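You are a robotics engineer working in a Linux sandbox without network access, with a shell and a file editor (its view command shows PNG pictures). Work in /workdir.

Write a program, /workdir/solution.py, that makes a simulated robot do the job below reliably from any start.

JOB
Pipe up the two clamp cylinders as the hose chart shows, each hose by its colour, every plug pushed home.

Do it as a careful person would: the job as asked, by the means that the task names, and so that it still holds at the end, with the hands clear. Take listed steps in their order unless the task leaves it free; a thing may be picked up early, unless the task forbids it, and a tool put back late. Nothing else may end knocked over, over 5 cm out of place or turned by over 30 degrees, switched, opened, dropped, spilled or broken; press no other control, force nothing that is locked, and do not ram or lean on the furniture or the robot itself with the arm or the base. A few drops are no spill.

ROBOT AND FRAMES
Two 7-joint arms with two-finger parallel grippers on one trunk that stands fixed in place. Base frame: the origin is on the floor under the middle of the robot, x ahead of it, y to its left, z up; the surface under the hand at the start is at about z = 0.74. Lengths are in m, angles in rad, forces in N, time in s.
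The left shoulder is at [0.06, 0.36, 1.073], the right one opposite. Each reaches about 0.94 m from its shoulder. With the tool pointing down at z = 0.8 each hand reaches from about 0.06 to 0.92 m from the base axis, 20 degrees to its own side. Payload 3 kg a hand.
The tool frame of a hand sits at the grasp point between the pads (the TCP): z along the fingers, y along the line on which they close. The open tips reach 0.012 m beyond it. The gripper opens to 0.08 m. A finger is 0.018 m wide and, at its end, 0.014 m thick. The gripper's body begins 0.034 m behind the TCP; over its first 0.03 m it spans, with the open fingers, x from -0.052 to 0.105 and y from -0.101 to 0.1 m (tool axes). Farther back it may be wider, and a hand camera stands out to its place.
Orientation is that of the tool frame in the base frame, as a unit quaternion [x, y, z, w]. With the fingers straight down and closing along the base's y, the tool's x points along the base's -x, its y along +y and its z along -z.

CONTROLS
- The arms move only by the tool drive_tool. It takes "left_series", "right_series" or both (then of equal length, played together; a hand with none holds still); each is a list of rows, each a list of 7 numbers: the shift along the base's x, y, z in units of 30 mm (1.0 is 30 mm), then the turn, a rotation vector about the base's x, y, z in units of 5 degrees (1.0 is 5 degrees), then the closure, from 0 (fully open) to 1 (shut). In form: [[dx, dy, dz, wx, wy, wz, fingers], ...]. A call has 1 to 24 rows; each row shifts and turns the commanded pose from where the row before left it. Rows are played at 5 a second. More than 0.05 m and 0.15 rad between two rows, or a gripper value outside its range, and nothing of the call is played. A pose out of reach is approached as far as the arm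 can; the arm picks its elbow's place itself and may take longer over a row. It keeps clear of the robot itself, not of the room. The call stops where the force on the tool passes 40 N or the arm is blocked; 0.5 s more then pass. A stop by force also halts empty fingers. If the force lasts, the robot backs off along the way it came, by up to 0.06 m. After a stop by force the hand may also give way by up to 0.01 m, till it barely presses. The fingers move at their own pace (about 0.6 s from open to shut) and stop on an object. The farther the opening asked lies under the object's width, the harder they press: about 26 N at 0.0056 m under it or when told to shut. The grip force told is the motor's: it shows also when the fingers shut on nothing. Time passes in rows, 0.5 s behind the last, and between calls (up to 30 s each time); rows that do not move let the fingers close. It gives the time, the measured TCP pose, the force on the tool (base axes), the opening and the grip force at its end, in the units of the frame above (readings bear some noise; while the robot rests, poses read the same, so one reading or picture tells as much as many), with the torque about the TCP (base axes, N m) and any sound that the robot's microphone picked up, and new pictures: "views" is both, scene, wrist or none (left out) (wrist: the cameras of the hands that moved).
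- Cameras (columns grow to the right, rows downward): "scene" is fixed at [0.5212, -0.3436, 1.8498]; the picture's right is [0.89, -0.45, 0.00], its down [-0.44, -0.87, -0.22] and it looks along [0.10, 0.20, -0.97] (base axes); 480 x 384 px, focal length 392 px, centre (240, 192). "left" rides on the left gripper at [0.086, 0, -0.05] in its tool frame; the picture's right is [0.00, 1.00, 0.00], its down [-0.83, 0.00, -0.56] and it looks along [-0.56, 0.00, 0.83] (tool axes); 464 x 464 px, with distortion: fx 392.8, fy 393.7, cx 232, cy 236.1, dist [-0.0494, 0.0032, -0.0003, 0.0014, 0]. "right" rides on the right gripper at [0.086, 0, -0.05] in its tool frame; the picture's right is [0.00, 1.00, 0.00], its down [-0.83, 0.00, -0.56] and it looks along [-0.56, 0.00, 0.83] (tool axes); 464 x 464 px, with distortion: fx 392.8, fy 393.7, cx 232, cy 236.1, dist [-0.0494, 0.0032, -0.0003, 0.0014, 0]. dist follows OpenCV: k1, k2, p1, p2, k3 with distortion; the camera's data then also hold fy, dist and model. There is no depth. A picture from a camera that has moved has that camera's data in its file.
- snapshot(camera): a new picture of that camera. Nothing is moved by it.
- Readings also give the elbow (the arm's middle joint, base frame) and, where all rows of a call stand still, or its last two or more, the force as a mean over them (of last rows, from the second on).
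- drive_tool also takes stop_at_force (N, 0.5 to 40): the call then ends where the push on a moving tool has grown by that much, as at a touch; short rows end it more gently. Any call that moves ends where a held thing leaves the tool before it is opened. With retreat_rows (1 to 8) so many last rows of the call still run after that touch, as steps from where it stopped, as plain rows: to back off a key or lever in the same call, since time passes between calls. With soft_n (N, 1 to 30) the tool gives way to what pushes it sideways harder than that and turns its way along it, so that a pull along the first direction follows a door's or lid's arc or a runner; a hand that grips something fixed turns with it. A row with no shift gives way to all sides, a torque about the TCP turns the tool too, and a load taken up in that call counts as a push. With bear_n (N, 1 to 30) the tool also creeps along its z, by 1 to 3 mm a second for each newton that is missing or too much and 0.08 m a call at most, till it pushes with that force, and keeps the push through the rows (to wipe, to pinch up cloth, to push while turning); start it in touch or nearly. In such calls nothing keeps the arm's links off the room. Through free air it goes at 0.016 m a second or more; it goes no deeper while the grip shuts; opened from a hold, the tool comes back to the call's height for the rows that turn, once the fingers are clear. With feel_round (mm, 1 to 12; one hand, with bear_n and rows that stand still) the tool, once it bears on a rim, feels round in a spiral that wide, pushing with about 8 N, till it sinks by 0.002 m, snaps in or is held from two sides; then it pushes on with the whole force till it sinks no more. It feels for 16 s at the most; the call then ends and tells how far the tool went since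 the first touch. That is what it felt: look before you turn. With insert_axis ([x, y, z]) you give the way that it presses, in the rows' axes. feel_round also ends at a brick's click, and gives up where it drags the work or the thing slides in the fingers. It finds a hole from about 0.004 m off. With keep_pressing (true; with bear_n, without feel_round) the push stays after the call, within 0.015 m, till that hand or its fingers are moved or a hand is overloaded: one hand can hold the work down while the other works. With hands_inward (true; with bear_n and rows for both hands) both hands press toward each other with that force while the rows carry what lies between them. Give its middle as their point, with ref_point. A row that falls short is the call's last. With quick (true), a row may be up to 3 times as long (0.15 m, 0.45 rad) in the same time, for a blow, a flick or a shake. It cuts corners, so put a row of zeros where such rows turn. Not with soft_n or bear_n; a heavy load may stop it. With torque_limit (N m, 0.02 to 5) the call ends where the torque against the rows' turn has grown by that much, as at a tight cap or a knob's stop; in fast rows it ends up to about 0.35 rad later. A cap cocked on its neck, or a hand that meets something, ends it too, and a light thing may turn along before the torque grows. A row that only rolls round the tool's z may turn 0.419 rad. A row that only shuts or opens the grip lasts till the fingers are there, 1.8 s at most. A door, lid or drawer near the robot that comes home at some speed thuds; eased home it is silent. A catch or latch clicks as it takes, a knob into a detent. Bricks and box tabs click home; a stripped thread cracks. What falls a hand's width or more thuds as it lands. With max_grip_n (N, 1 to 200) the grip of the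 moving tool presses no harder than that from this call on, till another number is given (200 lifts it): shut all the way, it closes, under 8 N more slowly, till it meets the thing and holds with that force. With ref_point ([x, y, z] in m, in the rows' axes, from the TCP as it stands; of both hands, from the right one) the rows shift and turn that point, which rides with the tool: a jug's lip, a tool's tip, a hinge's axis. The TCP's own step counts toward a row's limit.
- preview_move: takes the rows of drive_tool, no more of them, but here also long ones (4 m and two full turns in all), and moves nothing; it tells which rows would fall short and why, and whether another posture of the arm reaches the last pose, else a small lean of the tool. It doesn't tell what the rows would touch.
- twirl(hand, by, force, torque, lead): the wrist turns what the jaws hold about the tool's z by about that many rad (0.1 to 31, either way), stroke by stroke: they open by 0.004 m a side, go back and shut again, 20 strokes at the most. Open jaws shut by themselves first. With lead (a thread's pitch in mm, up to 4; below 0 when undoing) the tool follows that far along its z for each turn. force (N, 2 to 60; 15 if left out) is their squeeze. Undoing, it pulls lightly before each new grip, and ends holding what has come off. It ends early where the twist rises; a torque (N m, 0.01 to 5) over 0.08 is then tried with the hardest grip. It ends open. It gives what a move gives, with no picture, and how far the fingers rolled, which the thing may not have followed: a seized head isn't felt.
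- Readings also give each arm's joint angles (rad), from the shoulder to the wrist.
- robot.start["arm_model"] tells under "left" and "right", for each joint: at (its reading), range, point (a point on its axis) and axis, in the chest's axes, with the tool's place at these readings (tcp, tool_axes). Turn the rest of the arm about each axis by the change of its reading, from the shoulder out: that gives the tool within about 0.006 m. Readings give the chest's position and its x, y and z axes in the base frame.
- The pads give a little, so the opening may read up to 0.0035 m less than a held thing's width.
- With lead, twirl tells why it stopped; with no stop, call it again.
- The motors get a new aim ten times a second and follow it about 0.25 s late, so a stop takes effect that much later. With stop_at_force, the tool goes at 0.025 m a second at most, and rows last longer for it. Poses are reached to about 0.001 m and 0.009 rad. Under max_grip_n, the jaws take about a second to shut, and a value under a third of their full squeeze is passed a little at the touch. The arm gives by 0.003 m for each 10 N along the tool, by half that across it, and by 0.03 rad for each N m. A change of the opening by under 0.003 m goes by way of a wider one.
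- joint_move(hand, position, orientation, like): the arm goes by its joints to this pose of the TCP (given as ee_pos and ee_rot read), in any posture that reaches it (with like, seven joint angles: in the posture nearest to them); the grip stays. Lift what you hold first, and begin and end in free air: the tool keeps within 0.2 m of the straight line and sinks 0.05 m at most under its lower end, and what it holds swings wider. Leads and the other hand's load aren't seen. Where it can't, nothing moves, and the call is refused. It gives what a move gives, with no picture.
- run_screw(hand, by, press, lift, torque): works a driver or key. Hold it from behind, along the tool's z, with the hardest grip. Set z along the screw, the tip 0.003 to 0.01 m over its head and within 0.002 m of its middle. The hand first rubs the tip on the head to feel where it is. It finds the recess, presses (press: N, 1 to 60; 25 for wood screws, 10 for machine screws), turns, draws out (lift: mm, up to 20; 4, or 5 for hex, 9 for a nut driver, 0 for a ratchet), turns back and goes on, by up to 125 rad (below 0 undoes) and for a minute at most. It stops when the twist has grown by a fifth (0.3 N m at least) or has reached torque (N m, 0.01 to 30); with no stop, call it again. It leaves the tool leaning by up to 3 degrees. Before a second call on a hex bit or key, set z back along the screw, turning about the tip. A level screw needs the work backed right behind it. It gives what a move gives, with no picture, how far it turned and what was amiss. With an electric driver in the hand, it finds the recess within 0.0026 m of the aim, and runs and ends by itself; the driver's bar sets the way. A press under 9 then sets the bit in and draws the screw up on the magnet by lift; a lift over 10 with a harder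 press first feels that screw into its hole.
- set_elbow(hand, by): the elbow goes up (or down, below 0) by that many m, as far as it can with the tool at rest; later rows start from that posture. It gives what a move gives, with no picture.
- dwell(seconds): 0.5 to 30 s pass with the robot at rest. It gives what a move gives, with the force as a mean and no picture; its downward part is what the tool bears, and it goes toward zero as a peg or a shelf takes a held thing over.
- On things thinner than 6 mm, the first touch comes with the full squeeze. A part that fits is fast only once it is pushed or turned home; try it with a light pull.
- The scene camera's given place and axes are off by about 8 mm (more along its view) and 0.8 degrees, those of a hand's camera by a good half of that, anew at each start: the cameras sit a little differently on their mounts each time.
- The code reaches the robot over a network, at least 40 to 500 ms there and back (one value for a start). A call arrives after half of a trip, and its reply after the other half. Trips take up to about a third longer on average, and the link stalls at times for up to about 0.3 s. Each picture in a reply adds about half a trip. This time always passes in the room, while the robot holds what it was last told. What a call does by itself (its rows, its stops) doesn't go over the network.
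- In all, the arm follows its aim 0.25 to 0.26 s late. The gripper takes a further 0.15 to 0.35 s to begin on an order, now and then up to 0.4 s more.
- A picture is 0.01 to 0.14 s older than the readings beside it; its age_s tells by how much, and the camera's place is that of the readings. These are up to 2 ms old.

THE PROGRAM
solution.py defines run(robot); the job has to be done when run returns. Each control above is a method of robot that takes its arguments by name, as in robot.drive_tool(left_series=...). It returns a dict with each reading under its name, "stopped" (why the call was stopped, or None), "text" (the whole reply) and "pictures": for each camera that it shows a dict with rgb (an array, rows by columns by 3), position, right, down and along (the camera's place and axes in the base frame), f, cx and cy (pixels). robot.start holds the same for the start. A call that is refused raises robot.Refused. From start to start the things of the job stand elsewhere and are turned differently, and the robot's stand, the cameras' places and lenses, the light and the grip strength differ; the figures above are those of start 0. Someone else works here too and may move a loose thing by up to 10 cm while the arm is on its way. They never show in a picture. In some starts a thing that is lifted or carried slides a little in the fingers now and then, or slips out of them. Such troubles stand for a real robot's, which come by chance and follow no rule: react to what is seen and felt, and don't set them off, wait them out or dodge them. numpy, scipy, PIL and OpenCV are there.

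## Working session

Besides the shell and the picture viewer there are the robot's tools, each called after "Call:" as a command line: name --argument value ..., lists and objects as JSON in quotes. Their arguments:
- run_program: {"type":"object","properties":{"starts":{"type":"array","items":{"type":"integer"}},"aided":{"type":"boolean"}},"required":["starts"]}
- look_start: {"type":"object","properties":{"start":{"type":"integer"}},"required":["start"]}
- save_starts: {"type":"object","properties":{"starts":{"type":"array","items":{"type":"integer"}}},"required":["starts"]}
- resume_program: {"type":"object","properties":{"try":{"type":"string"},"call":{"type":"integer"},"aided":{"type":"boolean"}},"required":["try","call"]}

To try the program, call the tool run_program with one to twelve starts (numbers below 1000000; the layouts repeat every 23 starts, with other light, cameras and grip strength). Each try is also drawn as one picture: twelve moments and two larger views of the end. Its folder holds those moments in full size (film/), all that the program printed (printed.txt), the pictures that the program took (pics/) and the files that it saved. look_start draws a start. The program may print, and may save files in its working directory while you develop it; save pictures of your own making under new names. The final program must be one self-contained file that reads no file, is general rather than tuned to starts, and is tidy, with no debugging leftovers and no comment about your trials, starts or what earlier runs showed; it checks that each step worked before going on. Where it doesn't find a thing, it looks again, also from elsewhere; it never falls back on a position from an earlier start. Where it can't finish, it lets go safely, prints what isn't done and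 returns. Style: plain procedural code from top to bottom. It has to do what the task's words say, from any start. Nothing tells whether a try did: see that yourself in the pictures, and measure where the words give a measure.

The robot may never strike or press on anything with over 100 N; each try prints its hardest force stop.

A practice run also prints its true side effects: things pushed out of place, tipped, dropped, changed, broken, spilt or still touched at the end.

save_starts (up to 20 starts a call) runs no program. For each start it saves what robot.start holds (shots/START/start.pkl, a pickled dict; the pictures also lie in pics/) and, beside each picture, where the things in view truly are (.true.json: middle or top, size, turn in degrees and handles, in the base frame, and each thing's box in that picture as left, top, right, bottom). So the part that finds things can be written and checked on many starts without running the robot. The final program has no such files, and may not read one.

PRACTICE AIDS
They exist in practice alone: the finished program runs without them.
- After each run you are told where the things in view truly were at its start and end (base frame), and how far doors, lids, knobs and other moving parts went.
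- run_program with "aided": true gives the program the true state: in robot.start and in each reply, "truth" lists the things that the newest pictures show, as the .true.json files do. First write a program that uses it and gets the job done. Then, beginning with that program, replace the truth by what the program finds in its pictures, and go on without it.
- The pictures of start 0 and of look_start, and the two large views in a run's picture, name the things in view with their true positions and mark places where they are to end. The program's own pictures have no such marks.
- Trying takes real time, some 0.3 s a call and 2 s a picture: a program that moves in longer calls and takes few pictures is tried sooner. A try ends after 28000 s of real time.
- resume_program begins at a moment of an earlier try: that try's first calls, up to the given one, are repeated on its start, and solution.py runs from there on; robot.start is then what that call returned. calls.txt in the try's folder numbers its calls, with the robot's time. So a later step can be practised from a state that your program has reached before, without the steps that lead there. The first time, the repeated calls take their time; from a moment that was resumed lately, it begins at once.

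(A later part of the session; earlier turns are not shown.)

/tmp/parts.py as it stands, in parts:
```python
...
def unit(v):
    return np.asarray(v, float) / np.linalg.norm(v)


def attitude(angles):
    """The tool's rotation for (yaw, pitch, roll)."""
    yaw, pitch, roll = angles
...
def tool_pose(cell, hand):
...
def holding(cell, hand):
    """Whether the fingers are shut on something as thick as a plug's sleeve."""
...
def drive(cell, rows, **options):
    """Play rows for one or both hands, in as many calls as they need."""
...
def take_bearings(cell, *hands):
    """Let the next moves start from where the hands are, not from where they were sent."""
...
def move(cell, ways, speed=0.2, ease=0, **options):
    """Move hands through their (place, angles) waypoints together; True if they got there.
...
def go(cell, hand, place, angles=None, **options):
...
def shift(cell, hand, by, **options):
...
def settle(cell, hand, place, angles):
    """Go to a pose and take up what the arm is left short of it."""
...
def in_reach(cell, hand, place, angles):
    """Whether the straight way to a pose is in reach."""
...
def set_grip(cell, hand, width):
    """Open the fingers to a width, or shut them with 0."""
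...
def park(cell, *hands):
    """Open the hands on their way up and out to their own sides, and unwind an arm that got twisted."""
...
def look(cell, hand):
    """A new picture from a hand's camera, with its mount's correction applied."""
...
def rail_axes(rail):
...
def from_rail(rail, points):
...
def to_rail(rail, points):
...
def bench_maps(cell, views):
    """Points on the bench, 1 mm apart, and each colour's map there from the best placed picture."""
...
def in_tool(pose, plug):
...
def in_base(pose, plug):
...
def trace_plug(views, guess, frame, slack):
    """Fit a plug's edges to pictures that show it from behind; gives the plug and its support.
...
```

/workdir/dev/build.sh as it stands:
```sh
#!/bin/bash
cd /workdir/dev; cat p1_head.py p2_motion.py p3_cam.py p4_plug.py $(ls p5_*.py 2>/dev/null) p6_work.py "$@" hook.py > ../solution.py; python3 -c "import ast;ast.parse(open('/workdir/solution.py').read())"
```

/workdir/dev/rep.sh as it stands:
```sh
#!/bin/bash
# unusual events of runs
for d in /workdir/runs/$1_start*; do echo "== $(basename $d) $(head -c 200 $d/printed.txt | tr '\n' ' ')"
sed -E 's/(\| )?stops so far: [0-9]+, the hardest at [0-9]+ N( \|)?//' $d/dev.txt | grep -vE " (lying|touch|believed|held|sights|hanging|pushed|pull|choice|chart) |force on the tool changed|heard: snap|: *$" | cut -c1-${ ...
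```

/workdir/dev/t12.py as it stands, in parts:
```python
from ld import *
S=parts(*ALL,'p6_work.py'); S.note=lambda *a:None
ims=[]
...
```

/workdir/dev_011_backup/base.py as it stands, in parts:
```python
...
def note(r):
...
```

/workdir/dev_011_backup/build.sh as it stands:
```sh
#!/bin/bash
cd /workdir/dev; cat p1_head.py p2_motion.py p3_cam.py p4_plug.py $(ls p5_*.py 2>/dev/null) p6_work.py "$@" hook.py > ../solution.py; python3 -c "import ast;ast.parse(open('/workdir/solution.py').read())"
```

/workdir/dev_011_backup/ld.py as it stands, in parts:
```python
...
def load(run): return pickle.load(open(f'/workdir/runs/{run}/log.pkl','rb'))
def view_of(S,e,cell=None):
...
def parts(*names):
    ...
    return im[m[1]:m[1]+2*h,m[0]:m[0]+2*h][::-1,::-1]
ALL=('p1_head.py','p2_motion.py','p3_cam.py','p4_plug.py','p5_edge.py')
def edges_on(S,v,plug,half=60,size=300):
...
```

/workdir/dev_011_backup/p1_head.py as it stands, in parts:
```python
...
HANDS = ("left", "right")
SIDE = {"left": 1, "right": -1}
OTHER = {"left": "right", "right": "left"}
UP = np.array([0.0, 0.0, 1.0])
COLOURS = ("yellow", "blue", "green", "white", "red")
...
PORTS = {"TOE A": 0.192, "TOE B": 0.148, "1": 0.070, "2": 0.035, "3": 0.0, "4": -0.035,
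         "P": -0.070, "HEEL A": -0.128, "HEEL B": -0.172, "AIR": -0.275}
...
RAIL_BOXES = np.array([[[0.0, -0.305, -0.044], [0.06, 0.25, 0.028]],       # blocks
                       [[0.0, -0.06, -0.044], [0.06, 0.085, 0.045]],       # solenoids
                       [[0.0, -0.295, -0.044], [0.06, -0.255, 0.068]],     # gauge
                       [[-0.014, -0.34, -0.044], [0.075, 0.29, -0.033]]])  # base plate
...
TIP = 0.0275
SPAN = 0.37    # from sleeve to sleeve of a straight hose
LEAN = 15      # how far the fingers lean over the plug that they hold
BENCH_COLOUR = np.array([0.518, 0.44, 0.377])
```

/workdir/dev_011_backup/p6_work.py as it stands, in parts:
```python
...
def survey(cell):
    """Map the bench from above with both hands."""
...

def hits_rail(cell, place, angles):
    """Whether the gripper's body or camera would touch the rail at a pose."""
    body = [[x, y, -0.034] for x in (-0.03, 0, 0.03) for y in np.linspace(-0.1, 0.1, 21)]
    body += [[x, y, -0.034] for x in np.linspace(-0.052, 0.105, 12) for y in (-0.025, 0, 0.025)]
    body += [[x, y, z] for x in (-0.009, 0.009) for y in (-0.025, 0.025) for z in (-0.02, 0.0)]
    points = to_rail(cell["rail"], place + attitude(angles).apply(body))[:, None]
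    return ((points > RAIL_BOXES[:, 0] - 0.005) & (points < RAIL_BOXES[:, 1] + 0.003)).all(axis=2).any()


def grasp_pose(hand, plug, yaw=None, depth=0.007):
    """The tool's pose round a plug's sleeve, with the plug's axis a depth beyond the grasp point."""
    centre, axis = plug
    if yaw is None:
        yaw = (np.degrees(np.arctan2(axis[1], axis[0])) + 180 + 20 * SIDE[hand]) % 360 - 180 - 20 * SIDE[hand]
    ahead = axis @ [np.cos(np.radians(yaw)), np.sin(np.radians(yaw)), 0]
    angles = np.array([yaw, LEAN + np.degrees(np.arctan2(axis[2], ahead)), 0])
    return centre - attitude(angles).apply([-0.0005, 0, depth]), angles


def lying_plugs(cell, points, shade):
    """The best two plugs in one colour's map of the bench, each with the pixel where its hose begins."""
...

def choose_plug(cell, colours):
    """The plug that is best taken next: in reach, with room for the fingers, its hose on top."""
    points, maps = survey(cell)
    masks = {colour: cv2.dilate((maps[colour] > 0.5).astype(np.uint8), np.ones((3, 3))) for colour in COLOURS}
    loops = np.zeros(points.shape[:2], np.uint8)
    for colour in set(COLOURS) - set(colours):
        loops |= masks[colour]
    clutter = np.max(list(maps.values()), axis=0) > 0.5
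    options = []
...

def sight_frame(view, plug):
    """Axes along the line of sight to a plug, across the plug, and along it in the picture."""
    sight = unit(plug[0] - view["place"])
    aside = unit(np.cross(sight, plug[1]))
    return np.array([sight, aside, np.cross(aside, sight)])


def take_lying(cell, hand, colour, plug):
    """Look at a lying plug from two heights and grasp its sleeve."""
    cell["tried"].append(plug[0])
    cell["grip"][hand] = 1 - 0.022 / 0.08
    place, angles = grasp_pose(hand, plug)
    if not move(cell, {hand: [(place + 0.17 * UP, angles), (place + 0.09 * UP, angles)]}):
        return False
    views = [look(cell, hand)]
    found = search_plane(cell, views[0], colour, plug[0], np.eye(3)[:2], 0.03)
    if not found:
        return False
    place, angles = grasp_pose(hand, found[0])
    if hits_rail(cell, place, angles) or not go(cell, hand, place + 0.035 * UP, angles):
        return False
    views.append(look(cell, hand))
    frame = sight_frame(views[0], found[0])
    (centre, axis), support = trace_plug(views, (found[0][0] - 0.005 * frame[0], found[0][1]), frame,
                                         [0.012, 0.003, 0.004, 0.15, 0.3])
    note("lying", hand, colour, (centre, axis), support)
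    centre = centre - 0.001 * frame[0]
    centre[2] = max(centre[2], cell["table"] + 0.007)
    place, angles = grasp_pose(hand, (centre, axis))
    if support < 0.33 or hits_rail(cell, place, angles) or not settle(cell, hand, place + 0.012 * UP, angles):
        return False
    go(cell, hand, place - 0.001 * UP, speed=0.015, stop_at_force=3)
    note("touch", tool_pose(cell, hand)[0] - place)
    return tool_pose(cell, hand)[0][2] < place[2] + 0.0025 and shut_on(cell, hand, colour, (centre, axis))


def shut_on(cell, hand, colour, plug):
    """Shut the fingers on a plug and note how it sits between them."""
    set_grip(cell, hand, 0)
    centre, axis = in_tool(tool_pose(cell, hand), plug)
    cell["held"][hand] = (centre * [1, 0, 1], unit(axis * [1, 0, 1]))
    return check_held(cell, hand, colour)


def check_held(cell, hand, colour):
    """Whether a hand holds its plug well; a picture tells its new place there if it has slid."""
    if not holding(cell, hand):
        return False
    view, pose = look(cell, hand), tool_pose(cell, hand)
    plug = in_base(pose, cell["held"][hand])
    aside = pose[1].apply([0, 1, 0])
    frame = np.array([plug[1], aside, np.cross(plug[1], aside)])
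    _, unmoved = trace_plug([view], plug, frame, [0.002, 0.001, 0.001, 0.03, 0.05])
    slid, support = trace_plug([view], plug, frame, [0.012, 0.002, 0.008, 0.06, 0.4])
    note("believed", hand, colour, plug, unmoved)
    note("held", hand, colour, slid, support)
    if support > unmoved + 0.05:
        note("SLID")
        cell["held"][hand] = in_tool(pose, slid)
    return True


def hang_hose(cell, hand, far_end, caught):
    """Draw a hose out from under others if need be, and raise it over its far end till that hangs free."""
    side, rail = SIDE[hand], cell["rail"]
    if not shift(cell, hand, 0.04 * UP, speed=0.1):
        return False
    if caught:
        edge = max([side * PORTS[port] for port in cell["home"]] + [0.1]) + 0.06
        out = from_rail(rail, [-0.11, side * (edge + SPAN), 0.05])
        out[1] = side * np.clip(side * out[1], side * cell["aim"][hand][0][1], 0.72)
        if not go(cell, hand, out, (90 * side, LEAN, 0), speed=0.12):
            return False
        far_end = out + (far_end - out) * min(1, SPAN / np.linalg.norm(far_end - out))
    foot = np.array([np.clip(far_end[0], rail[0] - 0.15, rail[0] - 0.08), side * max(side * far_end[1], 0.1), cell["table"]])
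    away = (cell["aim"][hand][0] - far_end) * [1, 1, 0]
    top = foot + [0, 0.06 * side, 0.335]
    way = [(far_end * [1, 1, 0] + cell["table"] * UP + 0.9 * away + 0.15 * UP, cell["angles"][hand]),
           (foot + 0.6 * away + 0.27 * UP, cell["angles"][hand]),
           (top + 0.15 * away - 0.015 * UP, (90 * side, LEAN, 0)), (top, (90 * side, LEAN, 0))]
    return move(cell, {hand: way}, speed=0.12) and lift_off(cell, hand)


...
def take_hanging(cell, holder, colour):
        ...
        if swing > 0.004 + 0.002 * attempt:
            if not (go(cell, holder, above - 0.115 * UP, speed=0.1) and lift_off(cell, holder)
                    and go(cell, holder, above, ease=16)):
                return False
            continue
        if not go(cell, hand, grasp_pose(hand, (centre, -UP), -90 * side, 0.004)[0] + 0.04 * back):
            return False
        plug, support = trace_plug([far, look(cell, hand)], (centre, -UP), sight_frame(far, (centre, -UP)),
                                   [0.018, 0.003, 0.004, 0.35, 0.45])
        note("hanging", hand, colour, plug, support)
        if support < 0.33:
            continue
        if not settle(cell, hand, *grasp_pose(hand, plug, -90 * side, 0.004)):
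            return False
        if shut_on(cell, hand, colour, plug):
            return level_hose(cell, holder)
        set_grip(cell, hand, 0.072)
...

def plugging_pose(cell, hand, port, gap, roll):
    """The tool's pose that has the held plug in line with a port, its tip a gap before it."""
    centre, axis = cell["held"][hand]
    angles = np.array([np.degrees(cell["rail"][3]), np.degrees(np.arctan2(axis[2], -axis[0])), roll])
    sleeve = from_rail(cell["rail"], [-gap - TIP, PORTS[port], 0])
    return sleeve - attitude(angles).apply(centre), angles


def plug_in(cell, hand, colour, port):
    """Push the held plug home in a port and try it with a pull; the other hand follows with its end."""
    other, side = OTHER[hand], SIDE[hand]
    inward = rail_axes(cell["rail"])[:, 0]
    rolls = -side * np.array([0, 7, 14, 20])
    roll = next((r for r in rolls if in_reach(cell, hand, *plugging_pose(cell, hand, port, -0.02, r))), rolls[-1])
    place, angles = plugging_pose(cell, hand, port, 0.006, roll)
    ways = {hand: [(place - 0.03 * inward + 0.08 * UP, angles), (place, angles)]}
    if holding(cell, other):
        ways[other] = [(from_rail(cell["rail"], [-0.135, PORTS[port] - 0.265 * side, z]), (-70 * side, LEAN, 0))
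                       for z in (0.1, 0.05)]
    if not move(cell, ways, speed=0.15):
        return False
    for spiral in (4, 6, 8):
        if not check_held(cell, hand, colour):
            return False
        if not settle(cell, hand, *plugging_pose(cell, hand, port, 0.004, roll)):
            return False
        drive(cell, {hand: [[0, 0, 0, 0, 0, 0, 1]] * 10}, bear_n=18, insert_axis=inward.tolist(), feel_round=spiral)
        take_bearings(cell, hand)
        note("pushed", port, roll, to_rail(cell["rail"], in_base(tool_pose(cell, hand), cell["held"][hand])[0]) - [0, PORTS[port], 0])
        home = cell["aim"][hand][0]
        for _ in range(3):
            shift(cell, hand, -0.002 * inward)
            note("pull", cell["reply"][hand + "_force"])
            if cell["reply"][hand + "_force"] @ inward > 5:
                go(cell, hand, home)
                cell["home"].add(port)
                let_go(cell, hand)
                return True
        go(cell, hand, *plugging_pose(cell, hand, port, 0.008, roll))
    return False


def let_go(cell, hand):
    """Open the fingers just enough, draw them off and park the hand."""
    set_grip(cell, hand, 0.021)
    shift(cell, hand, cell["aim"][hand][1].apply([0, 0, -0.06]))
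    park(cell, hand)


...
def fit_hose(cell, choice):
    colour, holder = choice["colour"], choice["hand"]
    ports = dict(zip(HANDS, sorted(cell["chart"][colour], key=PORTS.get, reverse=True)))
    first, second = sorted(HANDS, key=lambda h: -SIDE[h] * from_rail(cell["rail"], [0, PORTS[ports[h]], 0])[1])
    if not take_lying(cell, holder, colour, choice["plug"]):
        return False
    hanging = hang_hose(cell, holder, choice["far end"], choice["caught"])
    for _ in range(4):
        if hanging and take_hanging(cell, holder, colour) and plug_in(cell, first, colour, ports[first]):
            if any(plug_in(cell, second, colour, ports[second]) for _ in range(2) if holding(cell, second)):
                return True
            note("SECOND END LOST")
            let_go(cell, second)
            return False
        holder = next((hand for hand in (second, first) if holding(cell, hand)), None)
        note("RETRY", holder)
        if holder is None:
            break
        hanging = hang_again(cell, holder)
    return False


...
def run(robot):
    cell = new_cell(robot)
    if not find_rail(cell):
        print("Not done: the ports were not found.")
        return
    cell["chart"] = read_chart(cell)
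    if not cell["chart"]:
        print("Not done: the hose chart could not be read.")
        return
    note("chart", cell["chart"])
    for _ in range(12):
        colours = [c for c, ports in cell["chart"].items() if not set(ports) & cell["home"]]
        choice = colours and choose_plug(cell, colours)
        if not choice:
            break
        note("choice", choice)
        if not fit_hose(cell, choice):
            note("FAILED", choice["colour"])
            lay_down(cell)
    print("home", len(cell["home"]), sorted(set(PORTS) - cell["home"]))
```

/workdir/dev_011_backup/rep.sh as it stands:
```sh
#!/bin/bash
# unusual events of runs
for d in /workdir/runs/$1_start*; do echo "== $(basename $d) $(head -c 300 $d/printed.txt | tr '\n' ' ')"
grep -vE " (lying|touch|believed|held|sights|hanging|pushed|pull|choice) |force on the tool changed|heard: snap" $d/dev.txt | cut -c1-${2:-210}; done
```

View /workdir/v/a.png

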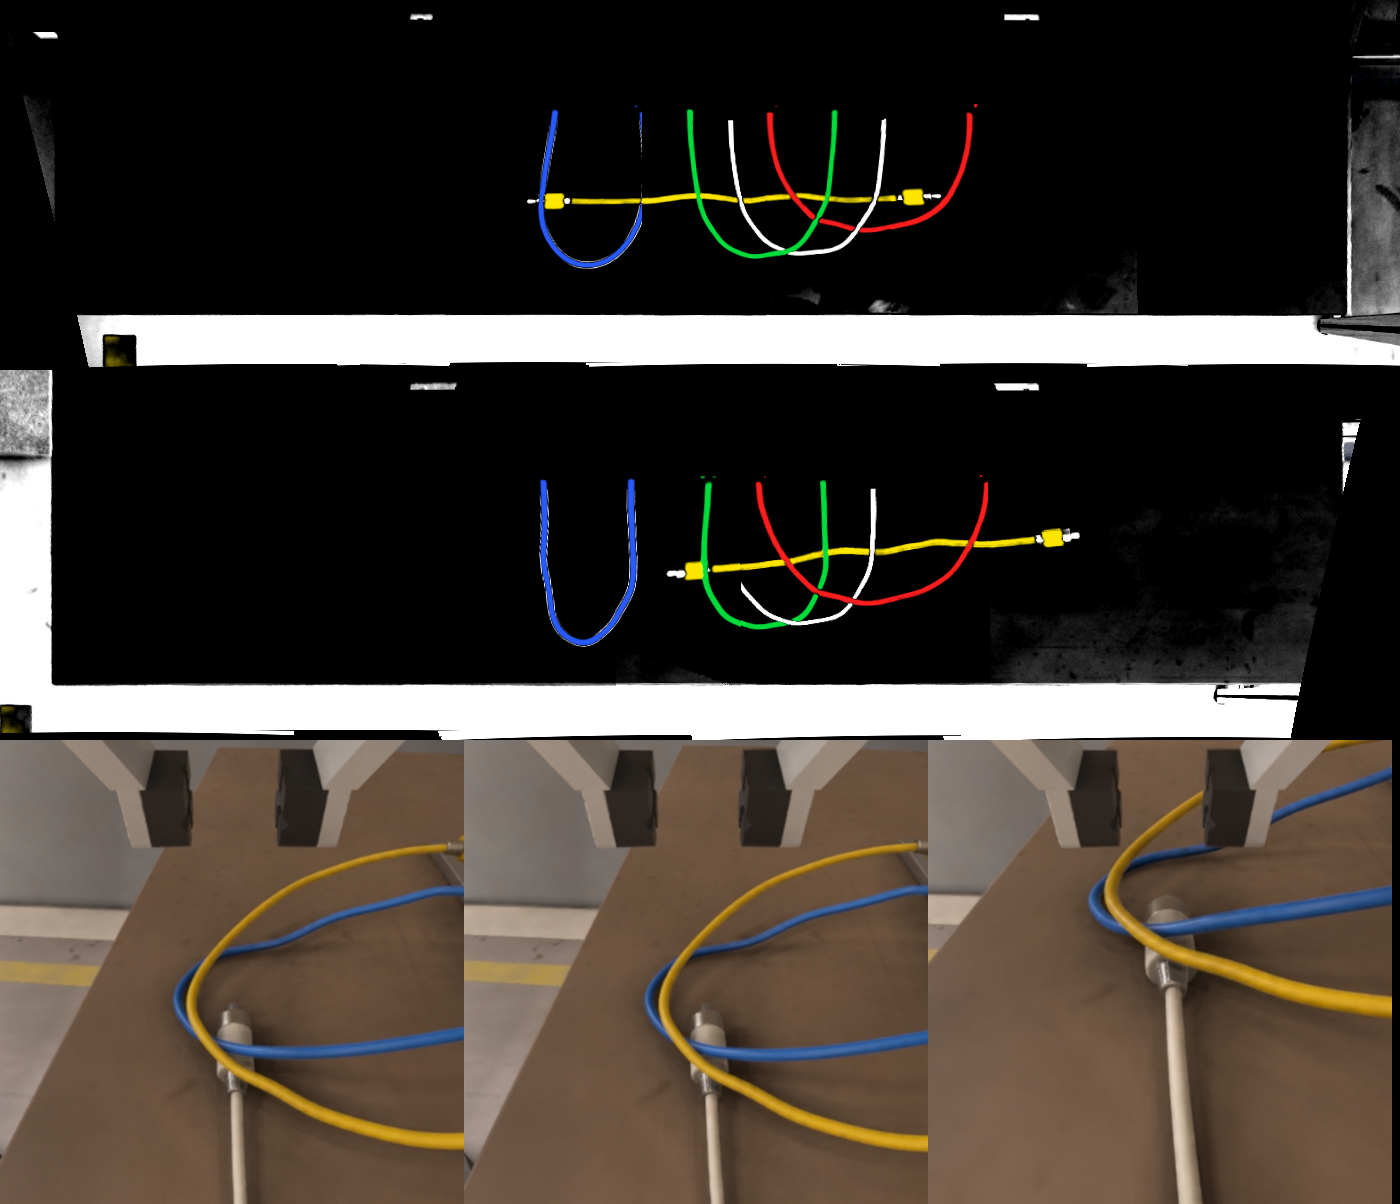

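```bash
cd /workdir/dev
python3 - <<'EOF'
import re
s=open('p1_head.py').read()
s=s.replace('LEAN = 15      #','LEAN = 18      #')
open('p1_head.py','w').write(s)
s=open('p6_work.py').read()

a=s.index('def hits_rail'); b=s.index('def grasp_pose')
s=s[:a]+'''def hits_rail(cell, place, angles, ports=None):
    """Whether the gripper at a pose would touch the rail or the plugs in these ports (the filled ones)."""
    body = [[x, y, -0.034] for x in np.linspace(-0.032, 0.032, 5) for y in np.linspace(-0.1, 0.1, 21)]
    body += [[x, y, -0.036] for x in np.linspace(0.045, 0.105, 5) for y in np.linspace(-0.025, 0.025, 5)]
    body += [[x, y, z] for x in (-0.009, 0.009) for y in (-0.025, 0, 0.025) for z in (-0.02, 0.0, 0.012)]
    plugs = [[[-0.037, PORTS[port] - 0.007, -0.03], [0, PORTS[port] + 0.009, 0.007]] for port in ports or cell["home"]]
    boxes = np.array([*RAIL_BOXES, *plugs])
    points = to_rail(cell["rail"], place + attitude(angles).apply(body))[:, None]
    return ((points > boxes[:, 0] - 0.004) & (points < boxes[:, 1] + 0.002)).all(axis=2).any()


'''+s[b:]
s=s.replace('def grasp_pose(hand, plug, yaw=None, depth=0.007):','def grasp_pose(hand, plug, yaw=None, depth=0.0068):')
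s=s.replace('return centre - attitude(angles).apply([-0.0005, 0, depth]), angles','return centre - attitude(angles).apply([-0.002, 0, depth]), angles')

a=s.index('def choose_plug'); b=s.index('def sight_frame')
s=s[:a]+'''def crowding(clutter, middle, axis, length, near, far):
    """How much lies beside a line through a point, between two distances from it."""
    offset = clutter - middle
    along, aside = np.abs(offset @ axis), np.abs(offset @ np.cross(UP, axis))
    return min(((along < length / 2) & (aside >= near) & (aside < far)).sum() / 15, 4)


def nudge_poses(plug, push):
    """Where shut fingers come down beside a plug to push it, where they end, and their attitude."""
    way = unit(push)
    angles = np.array([np.degrees(np.arctan2(*(way * np.sign(way[0]))[1::-1])), LEAN, 0])
    start = plug[0] - 0.022 * way - attitude(angles).apply([0, 0, 0.0075])
    return start, start + push + 0.006 * way, angles


def plug_options(cell, plug, clutter):
    """The ways to grasp a plug, where it lies or after a nudge to one side, each with a cost."""
    centre, axis = plug
    options = []
    for length in (0, 0.02, -0.02, 0.035, -0.035, 0.05, -0.05, 0.07, -0.07, 0.09, -0.09):
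        push = length * np.cross(UP, axis)
        target = centre + push
        margin = [0.006 * bool(length), 0, 0]
        cost = crowding(clutter, target, axis, 0.024, 0, 0.027)
        cost += 3 * sum(np.linalg.norm(centre - p) < 0.015 and np.allclose(push, q, atol=0.012) for p, q in cell["tried"])
        if length:
            start, end, angles = nudge_poses(plug, push)
            if to_rail(cell["rail"], target)[0] < -0.18 or hits_rail(cell, start, angles) or hits_rail(cell, end, angles):
                continue
            cost += 2 + 15 * abs(length) + crowding(clutter, start, axis, 0.032, 0, 0.011)
        for hand in HANDS:
            place, angles = grasp_pose(hand, (target, axis))
            if not hits_rail(cell, place + margin, angles):
                outer = not -0.32 < to_rail(cell["rail"], target)[1] < 0.24 and not length
                options.append({"hand": hand, "plug": plug, "push": push,
                                "safe": outer and not hits_rail(cell, place, angles, PORTS),
                                "cost": cost + (axis[1] * SIDE[hand] < 0) + 8 * max(0.15 - target[1] * SIDE[hand], 0)})
    return options


def choose_plug(cell, colours):
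    """The plug that is best taken next: in reach, with room for the fingers, its hose on top.

    A hose that the loops of fitted hoses would come to cover goes first.
    """
    points, maps = survey(cell)
    masks = {colour: cv2.dilate((maps[colour] > 0.5).astype(np.uint8), np.ones((3, 3))) for colour in COLOURS}
    loops = np.zeros(points.shape[:2], np.uint8)
    for colour in set(COLOURS) - set(colours):
        loops |= masks[colour]
    clutter = points[np.max(list(maps.values()), axis=0) > 0.5]
    options = []
    for colour in colours:
        ends = lying_plugs(cell, points, maps[colour])
        pieces = cv2.connectedComponents(masks[colour] | loops)[1]
        labels = {pieces[root] for _, root in ends}
        on_top = len(ends) == 2 and len(labels) == 1 and 0 not in labels
        caught = not on_top or (loops & np.isin(pieces, list(labels))).any()
        ways = []
        for (centre, axis), _ in ends:
            far_end = max([plug[0] for plug, _ in ends], key=lambda p: np.linalg.norm(p - centre))
            far_end = far_end if len(ends) == 2 else centre - SPAN * axis
            near = clutter[np.linalg.norm(clutter - centre, axis=1) < 0.13]
            near = near[np.abs((near - centre) @ np.cross(UP, axis)) > 0.0095]
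            ways += [dict(way, colour=colour, caught=caught, far_end=far_end)
                     for way in plug_options(cell, (centre, axis), near)]
        rank = 2 * (not on_top) + 3 * max(abs(PORTS[port]) for port in cell["chart"][colour])
        rank -= 4 * (not any(way["safe"] for way in ways))
        options += [dict(way, cost=way["cost"] + rank) for way in ways]
    for option in sorted(options, key=lambda o: o["cost"]):
        if in_reach(cell, option["hand"], *grasp_pose(option["hand"], option["plug"])):
            return option
    return None


def touch_down(cell, hand, place):
    """Lower the fingertips gently to the bench; False if they land on something else."""
    if go(cell, hand, place + 0.003 * UP, speed=0.02, stop_at_force=3):
        go(cell, hand, place - 0.0005 * UP, speed=0.004, stop_at_force=2)
    note("touch", tool_pose(cell, hand)[0] - place)
    return tool_pose(cell, hand)[0][2] < place[2] + 0.0025


def nudge(cell, hand, plug, push):
    """Push a lying plug sideways with the shut fingers, to where it can be grasped."""
    start, end, angles = nudge_poses(plug, push)
    cell["grip"][hand] = 0.99
    if move(cell, {hand: [(start + 0.17 * UP, angles), (start + 0.025 * UP, angles)]}) and touch_down(cell, hand, start):
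        move(cell, {hand: [(start + 0.0015 * UP, angles), (end + 0.0015 * UP, angles)]}, speed=0.025, stop_at_force=8)
        shift(cell, hand, -0.006 * unit(push))
    park(cell, hand)


'''+s[b:]
s=s.replace('''    cell["tried"].append(plug[0])
''','')
a=s.index('    go(cell, hand, place - 0.001 * UP, speed=0.015'); b=s.index('def shut_on')
s=s[:a]+'''    return touch_down(cell, hand, place) and shut_on(cell, hand, colour, (centre, axis))


'''+s[b:]

a=s.index('def shut_on'); b=s.index('def hang_hose')
s=s[:a]+'''def shut_on(cell, hand, colour, plug):
    """Shut the fingers on a plug and note how it sits between them."""
    set_grip(cell, hand, 0)
    centre, axis = in_tool(tool_pose(cell, hand), plug)
    cell["held"][hand] = (centre * [1, 0, 1], unit(axis * [1, 0, 1]))
    return check_held(cell, hand, colour, 9)


def check_held(cell, hand, colour, doubt):
    """Whether a hand still holds its plug; a picture that beats the doubt tells where it has slid to."""
    if not holding(cell, hand):
        return False
    view, pose = look(cell, hand), tool_pose(cell, hand)
    plug = in_base(pose, cell["held"][hand])
    aside = pose[1].apply([0, 1, 0])
    frame = np.array([plug[1], aside, np.cross(plug[1], aside)])
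    _, unmoved = trace_plug([view], plug, frame, [0.002, 0.001, 0.002, 0.03, 0.12])
    slid, support = trace_plug([view], plug, frame, [0.012, 0.002, 0.008, 0.06, 0.4])
    note("believed", hand, colour, plug, unmoved)
    note("held", hand, colour, slid, support)
    if support > unmoved + doubt:
        note("SLID")
        cell["held"][hand] = in_tool(pose, slid)
    return True


'''+s[b:]
s=s.replace('[0.018, 0.003, 0.004, 0.35, 0.45])','[0.018, 0.003, 0.004, 0.25, 0.02])')
s=s.replace('choice["far end"]','choice["far_end"]')

a=s.index('def plugging_pose'); b=s.index('def let_go')
s=s[:a]+'''def plugging_pose(cell, hand, port, gap, roll):
    """The tool's pose that has the held plug's tip a gap before a port.

    The hand leans back far enough for its body to clear the solenoids and the gauge.
    """
    centre, axis = cell["held"][hand]
    pitch = np.clip(np.degrees(np.arctan2(axis[2], -axis[0])), LEAN, 35)
    angles = np.array([np.degrees(cell["rail"][3]), pitch, roll])
    return from_rail(cell["rail"], [-gap, PORTS[port], 0]) - attitude(angles).apply(centre + TIP * axis), angles


def push_home(cell, hand, spiral):
    """Feel the held plug into the port before it and push; True if it then withstands a light pull."""
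    inward = rail_axes(cell["rail"])[:, 0]
    drive(cell, {hand: [[0, 0, 0, 0, 0, 0, 1]] * 10}, bear_n=18, insert_axis=inward.tolist(), feel_round=spiral)
    take_bearings(cell, hand)
    proof = 5 if "snap" in cell["reply"]["text"] else 13
    note("pushed", proof, to_rail(cell["rail"], in_base(tool_pose(cell, hand), cell["held"][hand])[0]))
    home = cell["aim"][hand][0]
    for _ in range(6):
        shift(cell, hand, -0.0015 * inward)
        note("pull", cell["reply"][hand + "_force"])
        if cell["reply"][hand + "_force"] @ inward > proof:
            go(cell, hand, home)
            return True
    return False


def plug_in(cell, hand, colour, port):
    """Bring the held plug to a port and push it home; the other hand follows with its end."""
    other, side = OTHER[hand], SIDE[hand]
    rolls = -side * np.array([0, 7, 14, 20])
    roll = next((r for r in rolls if in_reach(cell, hand, *plugging_pose(cell, hand, port, -0.022, r))), rolls[-1])
    place, angles = plugging_pose(cell, hand, port, 0.012, roll)
    ways = {hand: [(place + [-0.025, 0, 0.08], angles), (place, angles)]}
    if holding(cell, other):
        ways[other] = [(from_rail(cell["rail"], [-0.135, PORTS[port] - 0.265 * side, z]), (-70 * side, LEAN, 0))
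                       for z in (0.1, 0.05)]
    if not move(cell, ways, speed=0.15):
        return False
    note("port", port, roll)
    for spiral, doubt in ((4, 0.15), (6, 0.02), (8, 0.02)):
        if not check_held(cell, hand, colour, doubt) or not settle(cell, hand, *plugging_pose(cell, hand, port, 0.004, roll)):
            return False
        if push_home(cell, hand, spiral):
            cell["home"].add(port)
            let_go(cell, hand)
            return True
        note("MISSED")
        go(cell, hand, *plugging_pose(cell, hand, port, 0.015, roll))
    return False


'''+s[b:]
s=s.replace('''        note("choice", choice)
        if not fit_hose(cell, choice):''','''        note("choice", choice)
        cell["tried"].append((choice["plug"][0], choice["push"]))
        if choice["push"].any():
            note("NUDGE", choice["colour"], choice["plug"][0], choice["push"])
            nudge(cell, choice["hand"], choice["plug"], choice["push"])
        elif not fit_hose(cell, choice):''')
s=s.replace('for _ in range(12):','for _ in range(20):')
open('p6_work.py','w').write(s)
EOF
sed -i 's/(lying|touch|/(port|lying|touch|/' rep.sh
cat > t13.py <<'EOF'
from ld import *
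import time
S=parts(*ALL,'p6_work.py'); S.note=lambda *a:None
S.in_reach=lambda *a:True
for run in sorted(glob.glob('/workdir/runs/01[12]_start*')):
    run=run.split('/')[-1]
    L=load(run); E=[e for e in L if 'survey' in e['stack']]
    out=[]
    for k in ([0] if run[4:] not in ('start0','start10','start13') else range(0,min(len(E),30),6)):
        cell=dict(E[k]['cell'],tried=[]); views=[view_of(S,e) for e in E[k:k+6]]
        S.survey=lambda c: S.bench_maps(c,views)
        cols=[c for c,p in cell['chart'].items() if not set(p)&cell['home']]
        t=time.time(); o=S.choose_plug(cell,cols)
        print(run,k//6,round(time.time()-t,1),o and (round(o['cost'],1),o['colour'],o['hand'],o['plug'][0][:2].round(3).tolist(),o['push'][:2].round(3).tolist(),bool(o['caught'])))
EOF
python3 t13.py
```

```text
011_start12 0 4.6 (np.float64(0.4), 'green', 'left', [0.662, 0.43], [-0.0, 0.0], False)
011_start9 0 5.1 (np.float64(-2.1), 'white', 'left', [0.606, -0.021], [-0.0, -0.0], False)
012_start0 0 4.5 (np.float64(0.4), 'green', 'left', [0.613, 0.381], [-0.0, 0.0], False)
012_start0 1 4.3 (np.float64(0.4), 'blue', 'left', [0.888, 0.246], [-0.0, 0.0], False)
012_start0 2 4.8 (np.float64(0.6), 'yellow', 'right', [0.653, -0.563], [0.0, -0.0], False)
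012_start0 3 4.8 (np.float64(-1.2), 'white', 'right', [0.667, -0.361], [-0.02, -0.002], True)
012_start0 4 4.0 (np.float64(3.3), 'white', 'right', [0.667, -0.36], [-0.05, -0.004], True)
012_start1 0 4.2 (np.float64(0.4), 'blue', 'left', [0.654, 0.527], [-0.0, 0.0], False)
012_start10 0 4.3 (np.float64(-2.9), 'white', 'left', [0.609, 0.073], [-0.0, -0.0], False)
012_start10 1 4.1 (np.float64(-2.9), 'white', 'left', [0.609, 0.072], [-0.0, -0.0], True)
012_start10 2 4.3 (np.float64(-0.3), 'yellow', 'right', [0.667, -0.145], [-0.07, -0.0], True)
012_start10 3 4.3 (np.float64(-1.1), 'yellow', 'left', [0.663, 0.215], [-0.02, -0.0], True)
012_start10 4 4.0 (np.float64(-0.3), 'yellow', 'right', [0.667, -0.145], [-0.07, -0.0], True)
012_start11 0 4.7 (np.float64(0.4), 'green', 'left', [0.619, 0.437], [-0.0, 0.0], False)
012_start13 0 4.1 (np.float64(-0.1), 'yellow', 'right', [0.697, -0.432], [-0.09, -0.008], False)
012_start13 1 3.6 (np.float64(-0.1), 'yellow', 'right', [0.697, -0.432], [-0.09, -0.008], True)
012_start13 2 3.9 (np.float64(-0.1), 'yellow', 'right', [0.697, -0.432], [-0.09, -0.008], True)
012_start13 3 4.1 (np.float64(-0.7), 'yellow', 'right', [0.697, -0.432], [-0.05, -0.004], True)
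012_start13 4 3.9 (np.float64(-0.7), 'yellow', 'right', [0.696, -0.433], [-0.05, -0.004], True)
012_start2 0 4.3 (np.float64(-0.1), 'white', 'left', [0.595, -0.025], [-0.0, -0.0], True)
012_start3 0 4.2 (np.float64(0.4), 'green', 'left', [0.595, 0.378], [-0.0, -0.0], False)
012_start4 0 4.0 (np.float64(0.4), 'green', 'left', [0.621, 0.539], [-0.0, 0.0], False)
012_start5 0 4.3 (np.float64(0.4), 'green', 'left', [0.584, 0.363], [-0.0, -0.0], False)
012_start6 0 4.3 (np.float64(0.4), 'green', 'left', [0.644, 0.414], [-0.0, 0.0], False)
012_start7 0 4.4 (np.float64(0.4), 'green', 'left', [0.59, 0.356], [-0.0, -0.0], False)
012_start8 0 3.5 (np.float64(0.4), 'green', 'left', [0.583, 0.353], [-0.0, -0.0], False)
```

```bash
cd /workdir/dev && python3 - <<'EOF'
s=open('p6_work.py').read()
a=s.index('def crowding'); b=s.index('def nudge_poses')
s=s[:a]+'''def crowding(clutter, middle, axis, length, width):
    """A cost for what lies in a rectangle on the bench."""
    offset = clutter - middle
    inside = (np.abs(offset @ axis) < length / 2) & (np.abs(offset @ np.cross(UP, axis)) < width / 2)
    return min(inside.sum() / 15, 4)


'''+s[b:]
s=s.replace('crowding(clutter, target, axis, 0.024, 0, 0.027)','crowding(clutter, target, axis, 0.024, 0.054)')
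s=s.replace('''crowding(clutter, start, axis, 0.032, 0, 0.011)''','''crowding(clutter, (start + end) / 2, axis, 0.032, abs(length) + 0.028)''')
open('p6_work.py','w').write(s)
EOF
python3 t13.py | grep -E "start(0|10|13) "; ./build.sh
```

```text
012_start0 0 3.7 (np.float64(0.4), 'green', 'left', [0.613, 0.381], [-0.0, 0.0], False)
012_start0 1 3.9 (np.float64(0.4), 'blue', 'left', [0.888, 0.246], [-0.0, 0.0], False)
012_start0 2 4.0 (np.float64(0.6), 'yellow', 'right', [0.653, -0.563], [0.0, -0.0], False)
012_start0 3 3.5 (np.float64(-1.2), 'white', 'right', [0.667, -0.361], [-0.02, -0.002], True)
012_start0 4 3.1 (np.float64(3.3), 'white', 'right', [0.667, -0.36], [-0.05, -0.004], True)
012_start10 0 2.9 (np.float64(-2.9), 'white', 'left', [0.609, 0.073], [-0.0, -0.0], False)
012_start10 1 2.6 (np.float64(-2.9), 'white', 'left', [0.609, 0.072], [-0.0, -0.0], True)
012_start10 2 2.7 (np.float64(2.4), 'green', 'left', [0.69, 0.56], [-0.0, 0.0], True)
012_start10 3 3.0 (np.float64(-1.1), 'yellow', 'left', [0.663, 0.215], [-0.02, -0.0], True)
012_start10 4 3.1 (np.float64(3.7), 'yellow', 'right', [0.667, -0.145], [-0.07, -0.0], True)
012_start13 0 3.1 (np.float64(0.4), 'green', 'left', [0.578, 0.32], [-0.0, 0.0], False)
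012_start13 1 3.9 (np.float64(0.4), 'blue', 'left', [0.773, 0.34], [-0.0, 0.0], False)
012_start13 2 3.4 (np.float64(0.5), 'white', 'right', [0.642, -0.48], [0.0, 0.0], True)
012_start13 3 3.6 (np.float64(-0.7), 'yellow', 'right', [0.697, -0.432], [-0.05, -0.004], True)
012_start13 4 3.2 (np.float64(-0.7), 'yellow', 'right', [0.696, -0.433], [-0.05, -0.004], True)
```

Call:
run_program --starts '[0,10,13,8]' --aided true

```text
start 0: the program ran to its end; ended at 804 s after 489 calls; force stops 0; side effects: ac green a on the floor; ac green b on the floor; picture: runs/013_start0/film.png
truly, at the start (base frame, m): blue hose middle [0.74, 0.148, 0.749]; blue plug middle [0.888, 0.245, 0.747], turned -76.0 degrees; blue plug middle [0.653, -0.008, 0.747], turned 165.0 degrees; yellow hose middle [0.693, -0.386, 0.743]; yellow plug middle [0.726, -0.204, 0.747], turned -11.0 degrees; yellow plug middle [0.652, -0.567, 0.747], turned 169.0 degrees; green hose middle [0.607, 0.201, 0.743]; green plug middle [0.614, 0.386, 0.747], turned -4.0 degrees; green plug middle [0.59, 0.017, 0.747], turned 176.0 degrees; white hose middle [0.649, -0.181, 0.743]; white plug middle [0.626, 0.003, 0.747], turned 7.0 degrees; white plug middle [0.669, -0.365, 0.747], turned -173.0 degrees; red hose middle [0.684, 0.19, 0.743]; red plug middle [0.655, 0.373, 0.747], turned 4.0 degrees; red plug middle [0.706, 0.007, 0.747], turned -173.0 degrees
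truly, at the end (base frame, m): blue hose middle [0.657, 0.031, 0.761]; blue plug middle [0.752, 0.068, 0.784], turned -88.0 degrees; blue plug middle [0.752, -0.01, 0.785], turned -90.0 degrees; yellow hose middle [0.661, 0.03, 0.766]; yellow plug middle [0.752, 0.112, 0.785], turned -90.0 degrees; yellow plug middle [0.752, -0.045, 0.785], turned -89.0 degrees; green hose middle [0.595, 0.411, 0.004]; green plug middle [0.566, 0.471, 0.007], turned 133.0 degrees; white hose middle [0.661, -0.184, 0.763]; white plug middle [0.752, -0.115, 0.786], turned -90.0 degrees; white plug middle [0.752, -0.252, 0.785], turned -90.0 degrees; red hose middle [0.669, -0.253, 0.765]; red plug middle [0.752, -0.15, 0.785], turned -90.0 degrees; red plug middle [0.752, -0.355, 0.785], turned -90.0 degrees
home 8 ['3', 'HEEL A']
real s 1079 pics 144

start 10: the program ran to its end; ended at 1095 s after 617 calls; force stops 0; side effects: none; picture: runs/013_start10/film.png
truly, at the start (base frame, m): blue hose middle [0.657, 0.32, 0.744]; blue plug middle [0.649, 0.505, 0.747], turned -4.0 degrees; blue plug middle [0.653, 0.135, 0.747], turned -180.0 degrees; yellow hose middle [0.709, -0.246, 0.743]; yellow plug middle [0.723, -0.061, 0.747], turned -6.0 degrees; green hose middle [0.652, 0.383, 0.743]; green plug middle [0.692, 0.564, 0.747], turned -12.0 degrees; green plug middle [0.608, 0.203, 0.747], turned 169.0 degrees; white hose middle [0.673, -0.096, 0.744]; white plug middle [0.608, 0.077, 0.747], turned 20.0 degrees; white plug middle [0.736, -0.27, 0.747], turned -157.0 degrees; red hose middle [0.75, 0.297, 0.743]; red plug middle [0.765, 0.482, 0.747], turned -6.0 degrees; red plug middle [0.727, 0.113, 0.747], turned 174.0 degrees
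truly, at the end (base frame, m): blue hose middle [0.655, 0.174, 0.766]; blue plug middle [0.752, 0.218, 0.785], turned -90.0 degrees; blue plug middle [0.752, 0.14, 0.786], turned -90.0 degrees; yellow hose middle [0.662, 0.183, 0.763]; yellow plug middle [0.752, 0.262, 0.786], turned -90.0 degrees; yellow plug middle [0.752, 0.105, 0.785], turned -89.0 degrees; green hose middle [0.66, 0.006, 0.762]; green plug middle [0.752, 0.07, 0.785], turned -90.0 degrees; green plug middle [0.752, -0.058, 0.785], turned -89.0 degrees; white hose middle [0.616, 0.406, 0.746]; white plug middle [0.633, 0.222, 0.747], turned 2.0 degrees; red hose middle [0.671, -0.102, 0.76]; red plug middle [0.752, 0.0, 0.785], turned -89.0 degrees; red plug middle [0.752, -0.205, 0.784], turned -90.0 degrees
home 8 ['4', 'HEEL B']
real s 1571 pics 185

start 13: the program ran to its end; ended at 698 s after 398 calls; force stops 0; side effects: none; picture: runs/013_start13/film.png
truly, at the start (base frame, m): blue hose middle [0.717, 0.166, 0.744]; blue plug middle [0.775, 0.342, 0.747], turned -19.0 degrees; blue plug middle [0.649, -0.006, 0.747], turned 166.0 degrees; yellow hose middle [0.685, -0.253, 0.743]; yellow plug middle [0.663, -0.069, 0.747], turned 5.0 degrees; yellow plug middle [0.698, -0.438, 0.747], turned -175.0 degrees; green hose middle [0.585, 0.138, 0.743]; green plug middle [0.579, 0.323, 0.747], turned 0.0 degrees; green plug middle [0.581, -0.047, 0.747], turned -180.0 degrees; white hose middle [0.634, -0.3, 0.743]; white plug middle [0.623, -0.115, 0.747], turned 3.0 degrees; white plug middle [0.641, -0.485, 0.747], turned -177.0 degrees; red hose middle [0.702, 0.189, 0.743]; red plug middle [0.684, 0.374, 0.747], turned 4.0 degrees; red plug middle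 [0.712, 0.004, 0.747], turned -175.0 degrees
truly, at the end (base frame, m): blue hose middle [0.656, 0.032, 0.763]; blue plug middle [0.752, 0.068, 0.785], turned -90.0 degrees; blue plug middle [0.752, -0.01, 0.786], turned -91.0 degrees; yellow hose middle [0.659, 0.033, 0.769]; yellow plug middle [0.752, 0.112, 0.785], turned -90.0 degrees; yellow plug middle [0.751, -0.045, 0.785], turned -91.0 degrees; green hose middle [0.66, -0.143, 0.76]; green plug middle [0.752, -0.08, 0.785], turned -91.0 degrees; green plug middle [0.752, -0.208, 0.785], turned -90.0 degrees; white hose middle [0.66, -0.186, 0.762]; white plug middle [0.752, -0.115, 0.785], turned -90.0 degrees; white plug middle [0.752, -0.252, 0.785], turned -91.0 degrees; red hose middle [0.668, -0.252, 0.767]; red plug middle [0.752, -0.15, 0.785], turned -89.0 degrees; red plug middle [0.752, -0.355, 0.785], turned -91.0 degrees
home 10 []
real s 851 pics 110

start 8: the program ran to its end; ended at 1462 s after 757 calls; force stops 0; side effects: none; picture: runs/013_start8/film.png
truly, at the start (base frame, m): blue hose middle [0.732, 0.274, 0.744]; blue plug middle [0.772, 0.454, 0.747], turned -12.0 degrees; blue plug middle [0.678, 0.098, 0.747], turned 170.0 degrees; yellow hose middle [0.707, -0.275, 0.745]; yellow plug middle [0.738, -0.094, 0.747], turned -21.0 degrees; yellow plug middle [0.702, -0.46, 0.747], turned -178.0 degrees; green hose middle [0.612, 0.173, 0.743]; green plug middle [0.583, 0.356, 0.747], turned 7.0 degrees; green plug middle [0.63, -0.011, 0.747], turned -173.0 degrees; white hose middle [0.723, -0.311, 0.743]; white plug middle [0.682, -0.132, 0.747], turned 0.0 degrees; white plug middle [0.795, -0.481, 0.747], turned -154.0 degrees; red hose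 middle [0.719, 0.216, 0.743]; red plug middle [0.733, 0.4, 0.747], turned -10.0 degrees; red plug middle [0.705, 0.032, 0.747], turned 176.0 degrees
truly, at the end (base frame, m): blue hose middle [0.657, 0.079, 0.763]; blue plug middle [0.752, 0.04, 0.785], turned -90.0 degrees; yellow hose middle [0.662, 0.084, 0.762]; yellow plug middle [0.752, 0.162, 0.785], turned -90.0 degrees; yellow plug middle [0.752, 0.005, 0.785], turned -90.0 degrees; green hose middle [0.66, -0.103, 0.764]; green plug middle [0.752, -0.03, 0.785], turned 93.0 degrees; white hose middle [0.661, -0.135, 0.762]; white plug middle [0.752, -0.065, 0.786], turned -90.0 degrees; red hose middle [0.669, -0.202, 0.764]; red plug middle [0.751, -0.1, 0.784], turned -89.0 degrees; red plug middle [0.752, -0.305, 0.785], turned -90.0 degrees
home 10 []
real s 2065 pics 216
```

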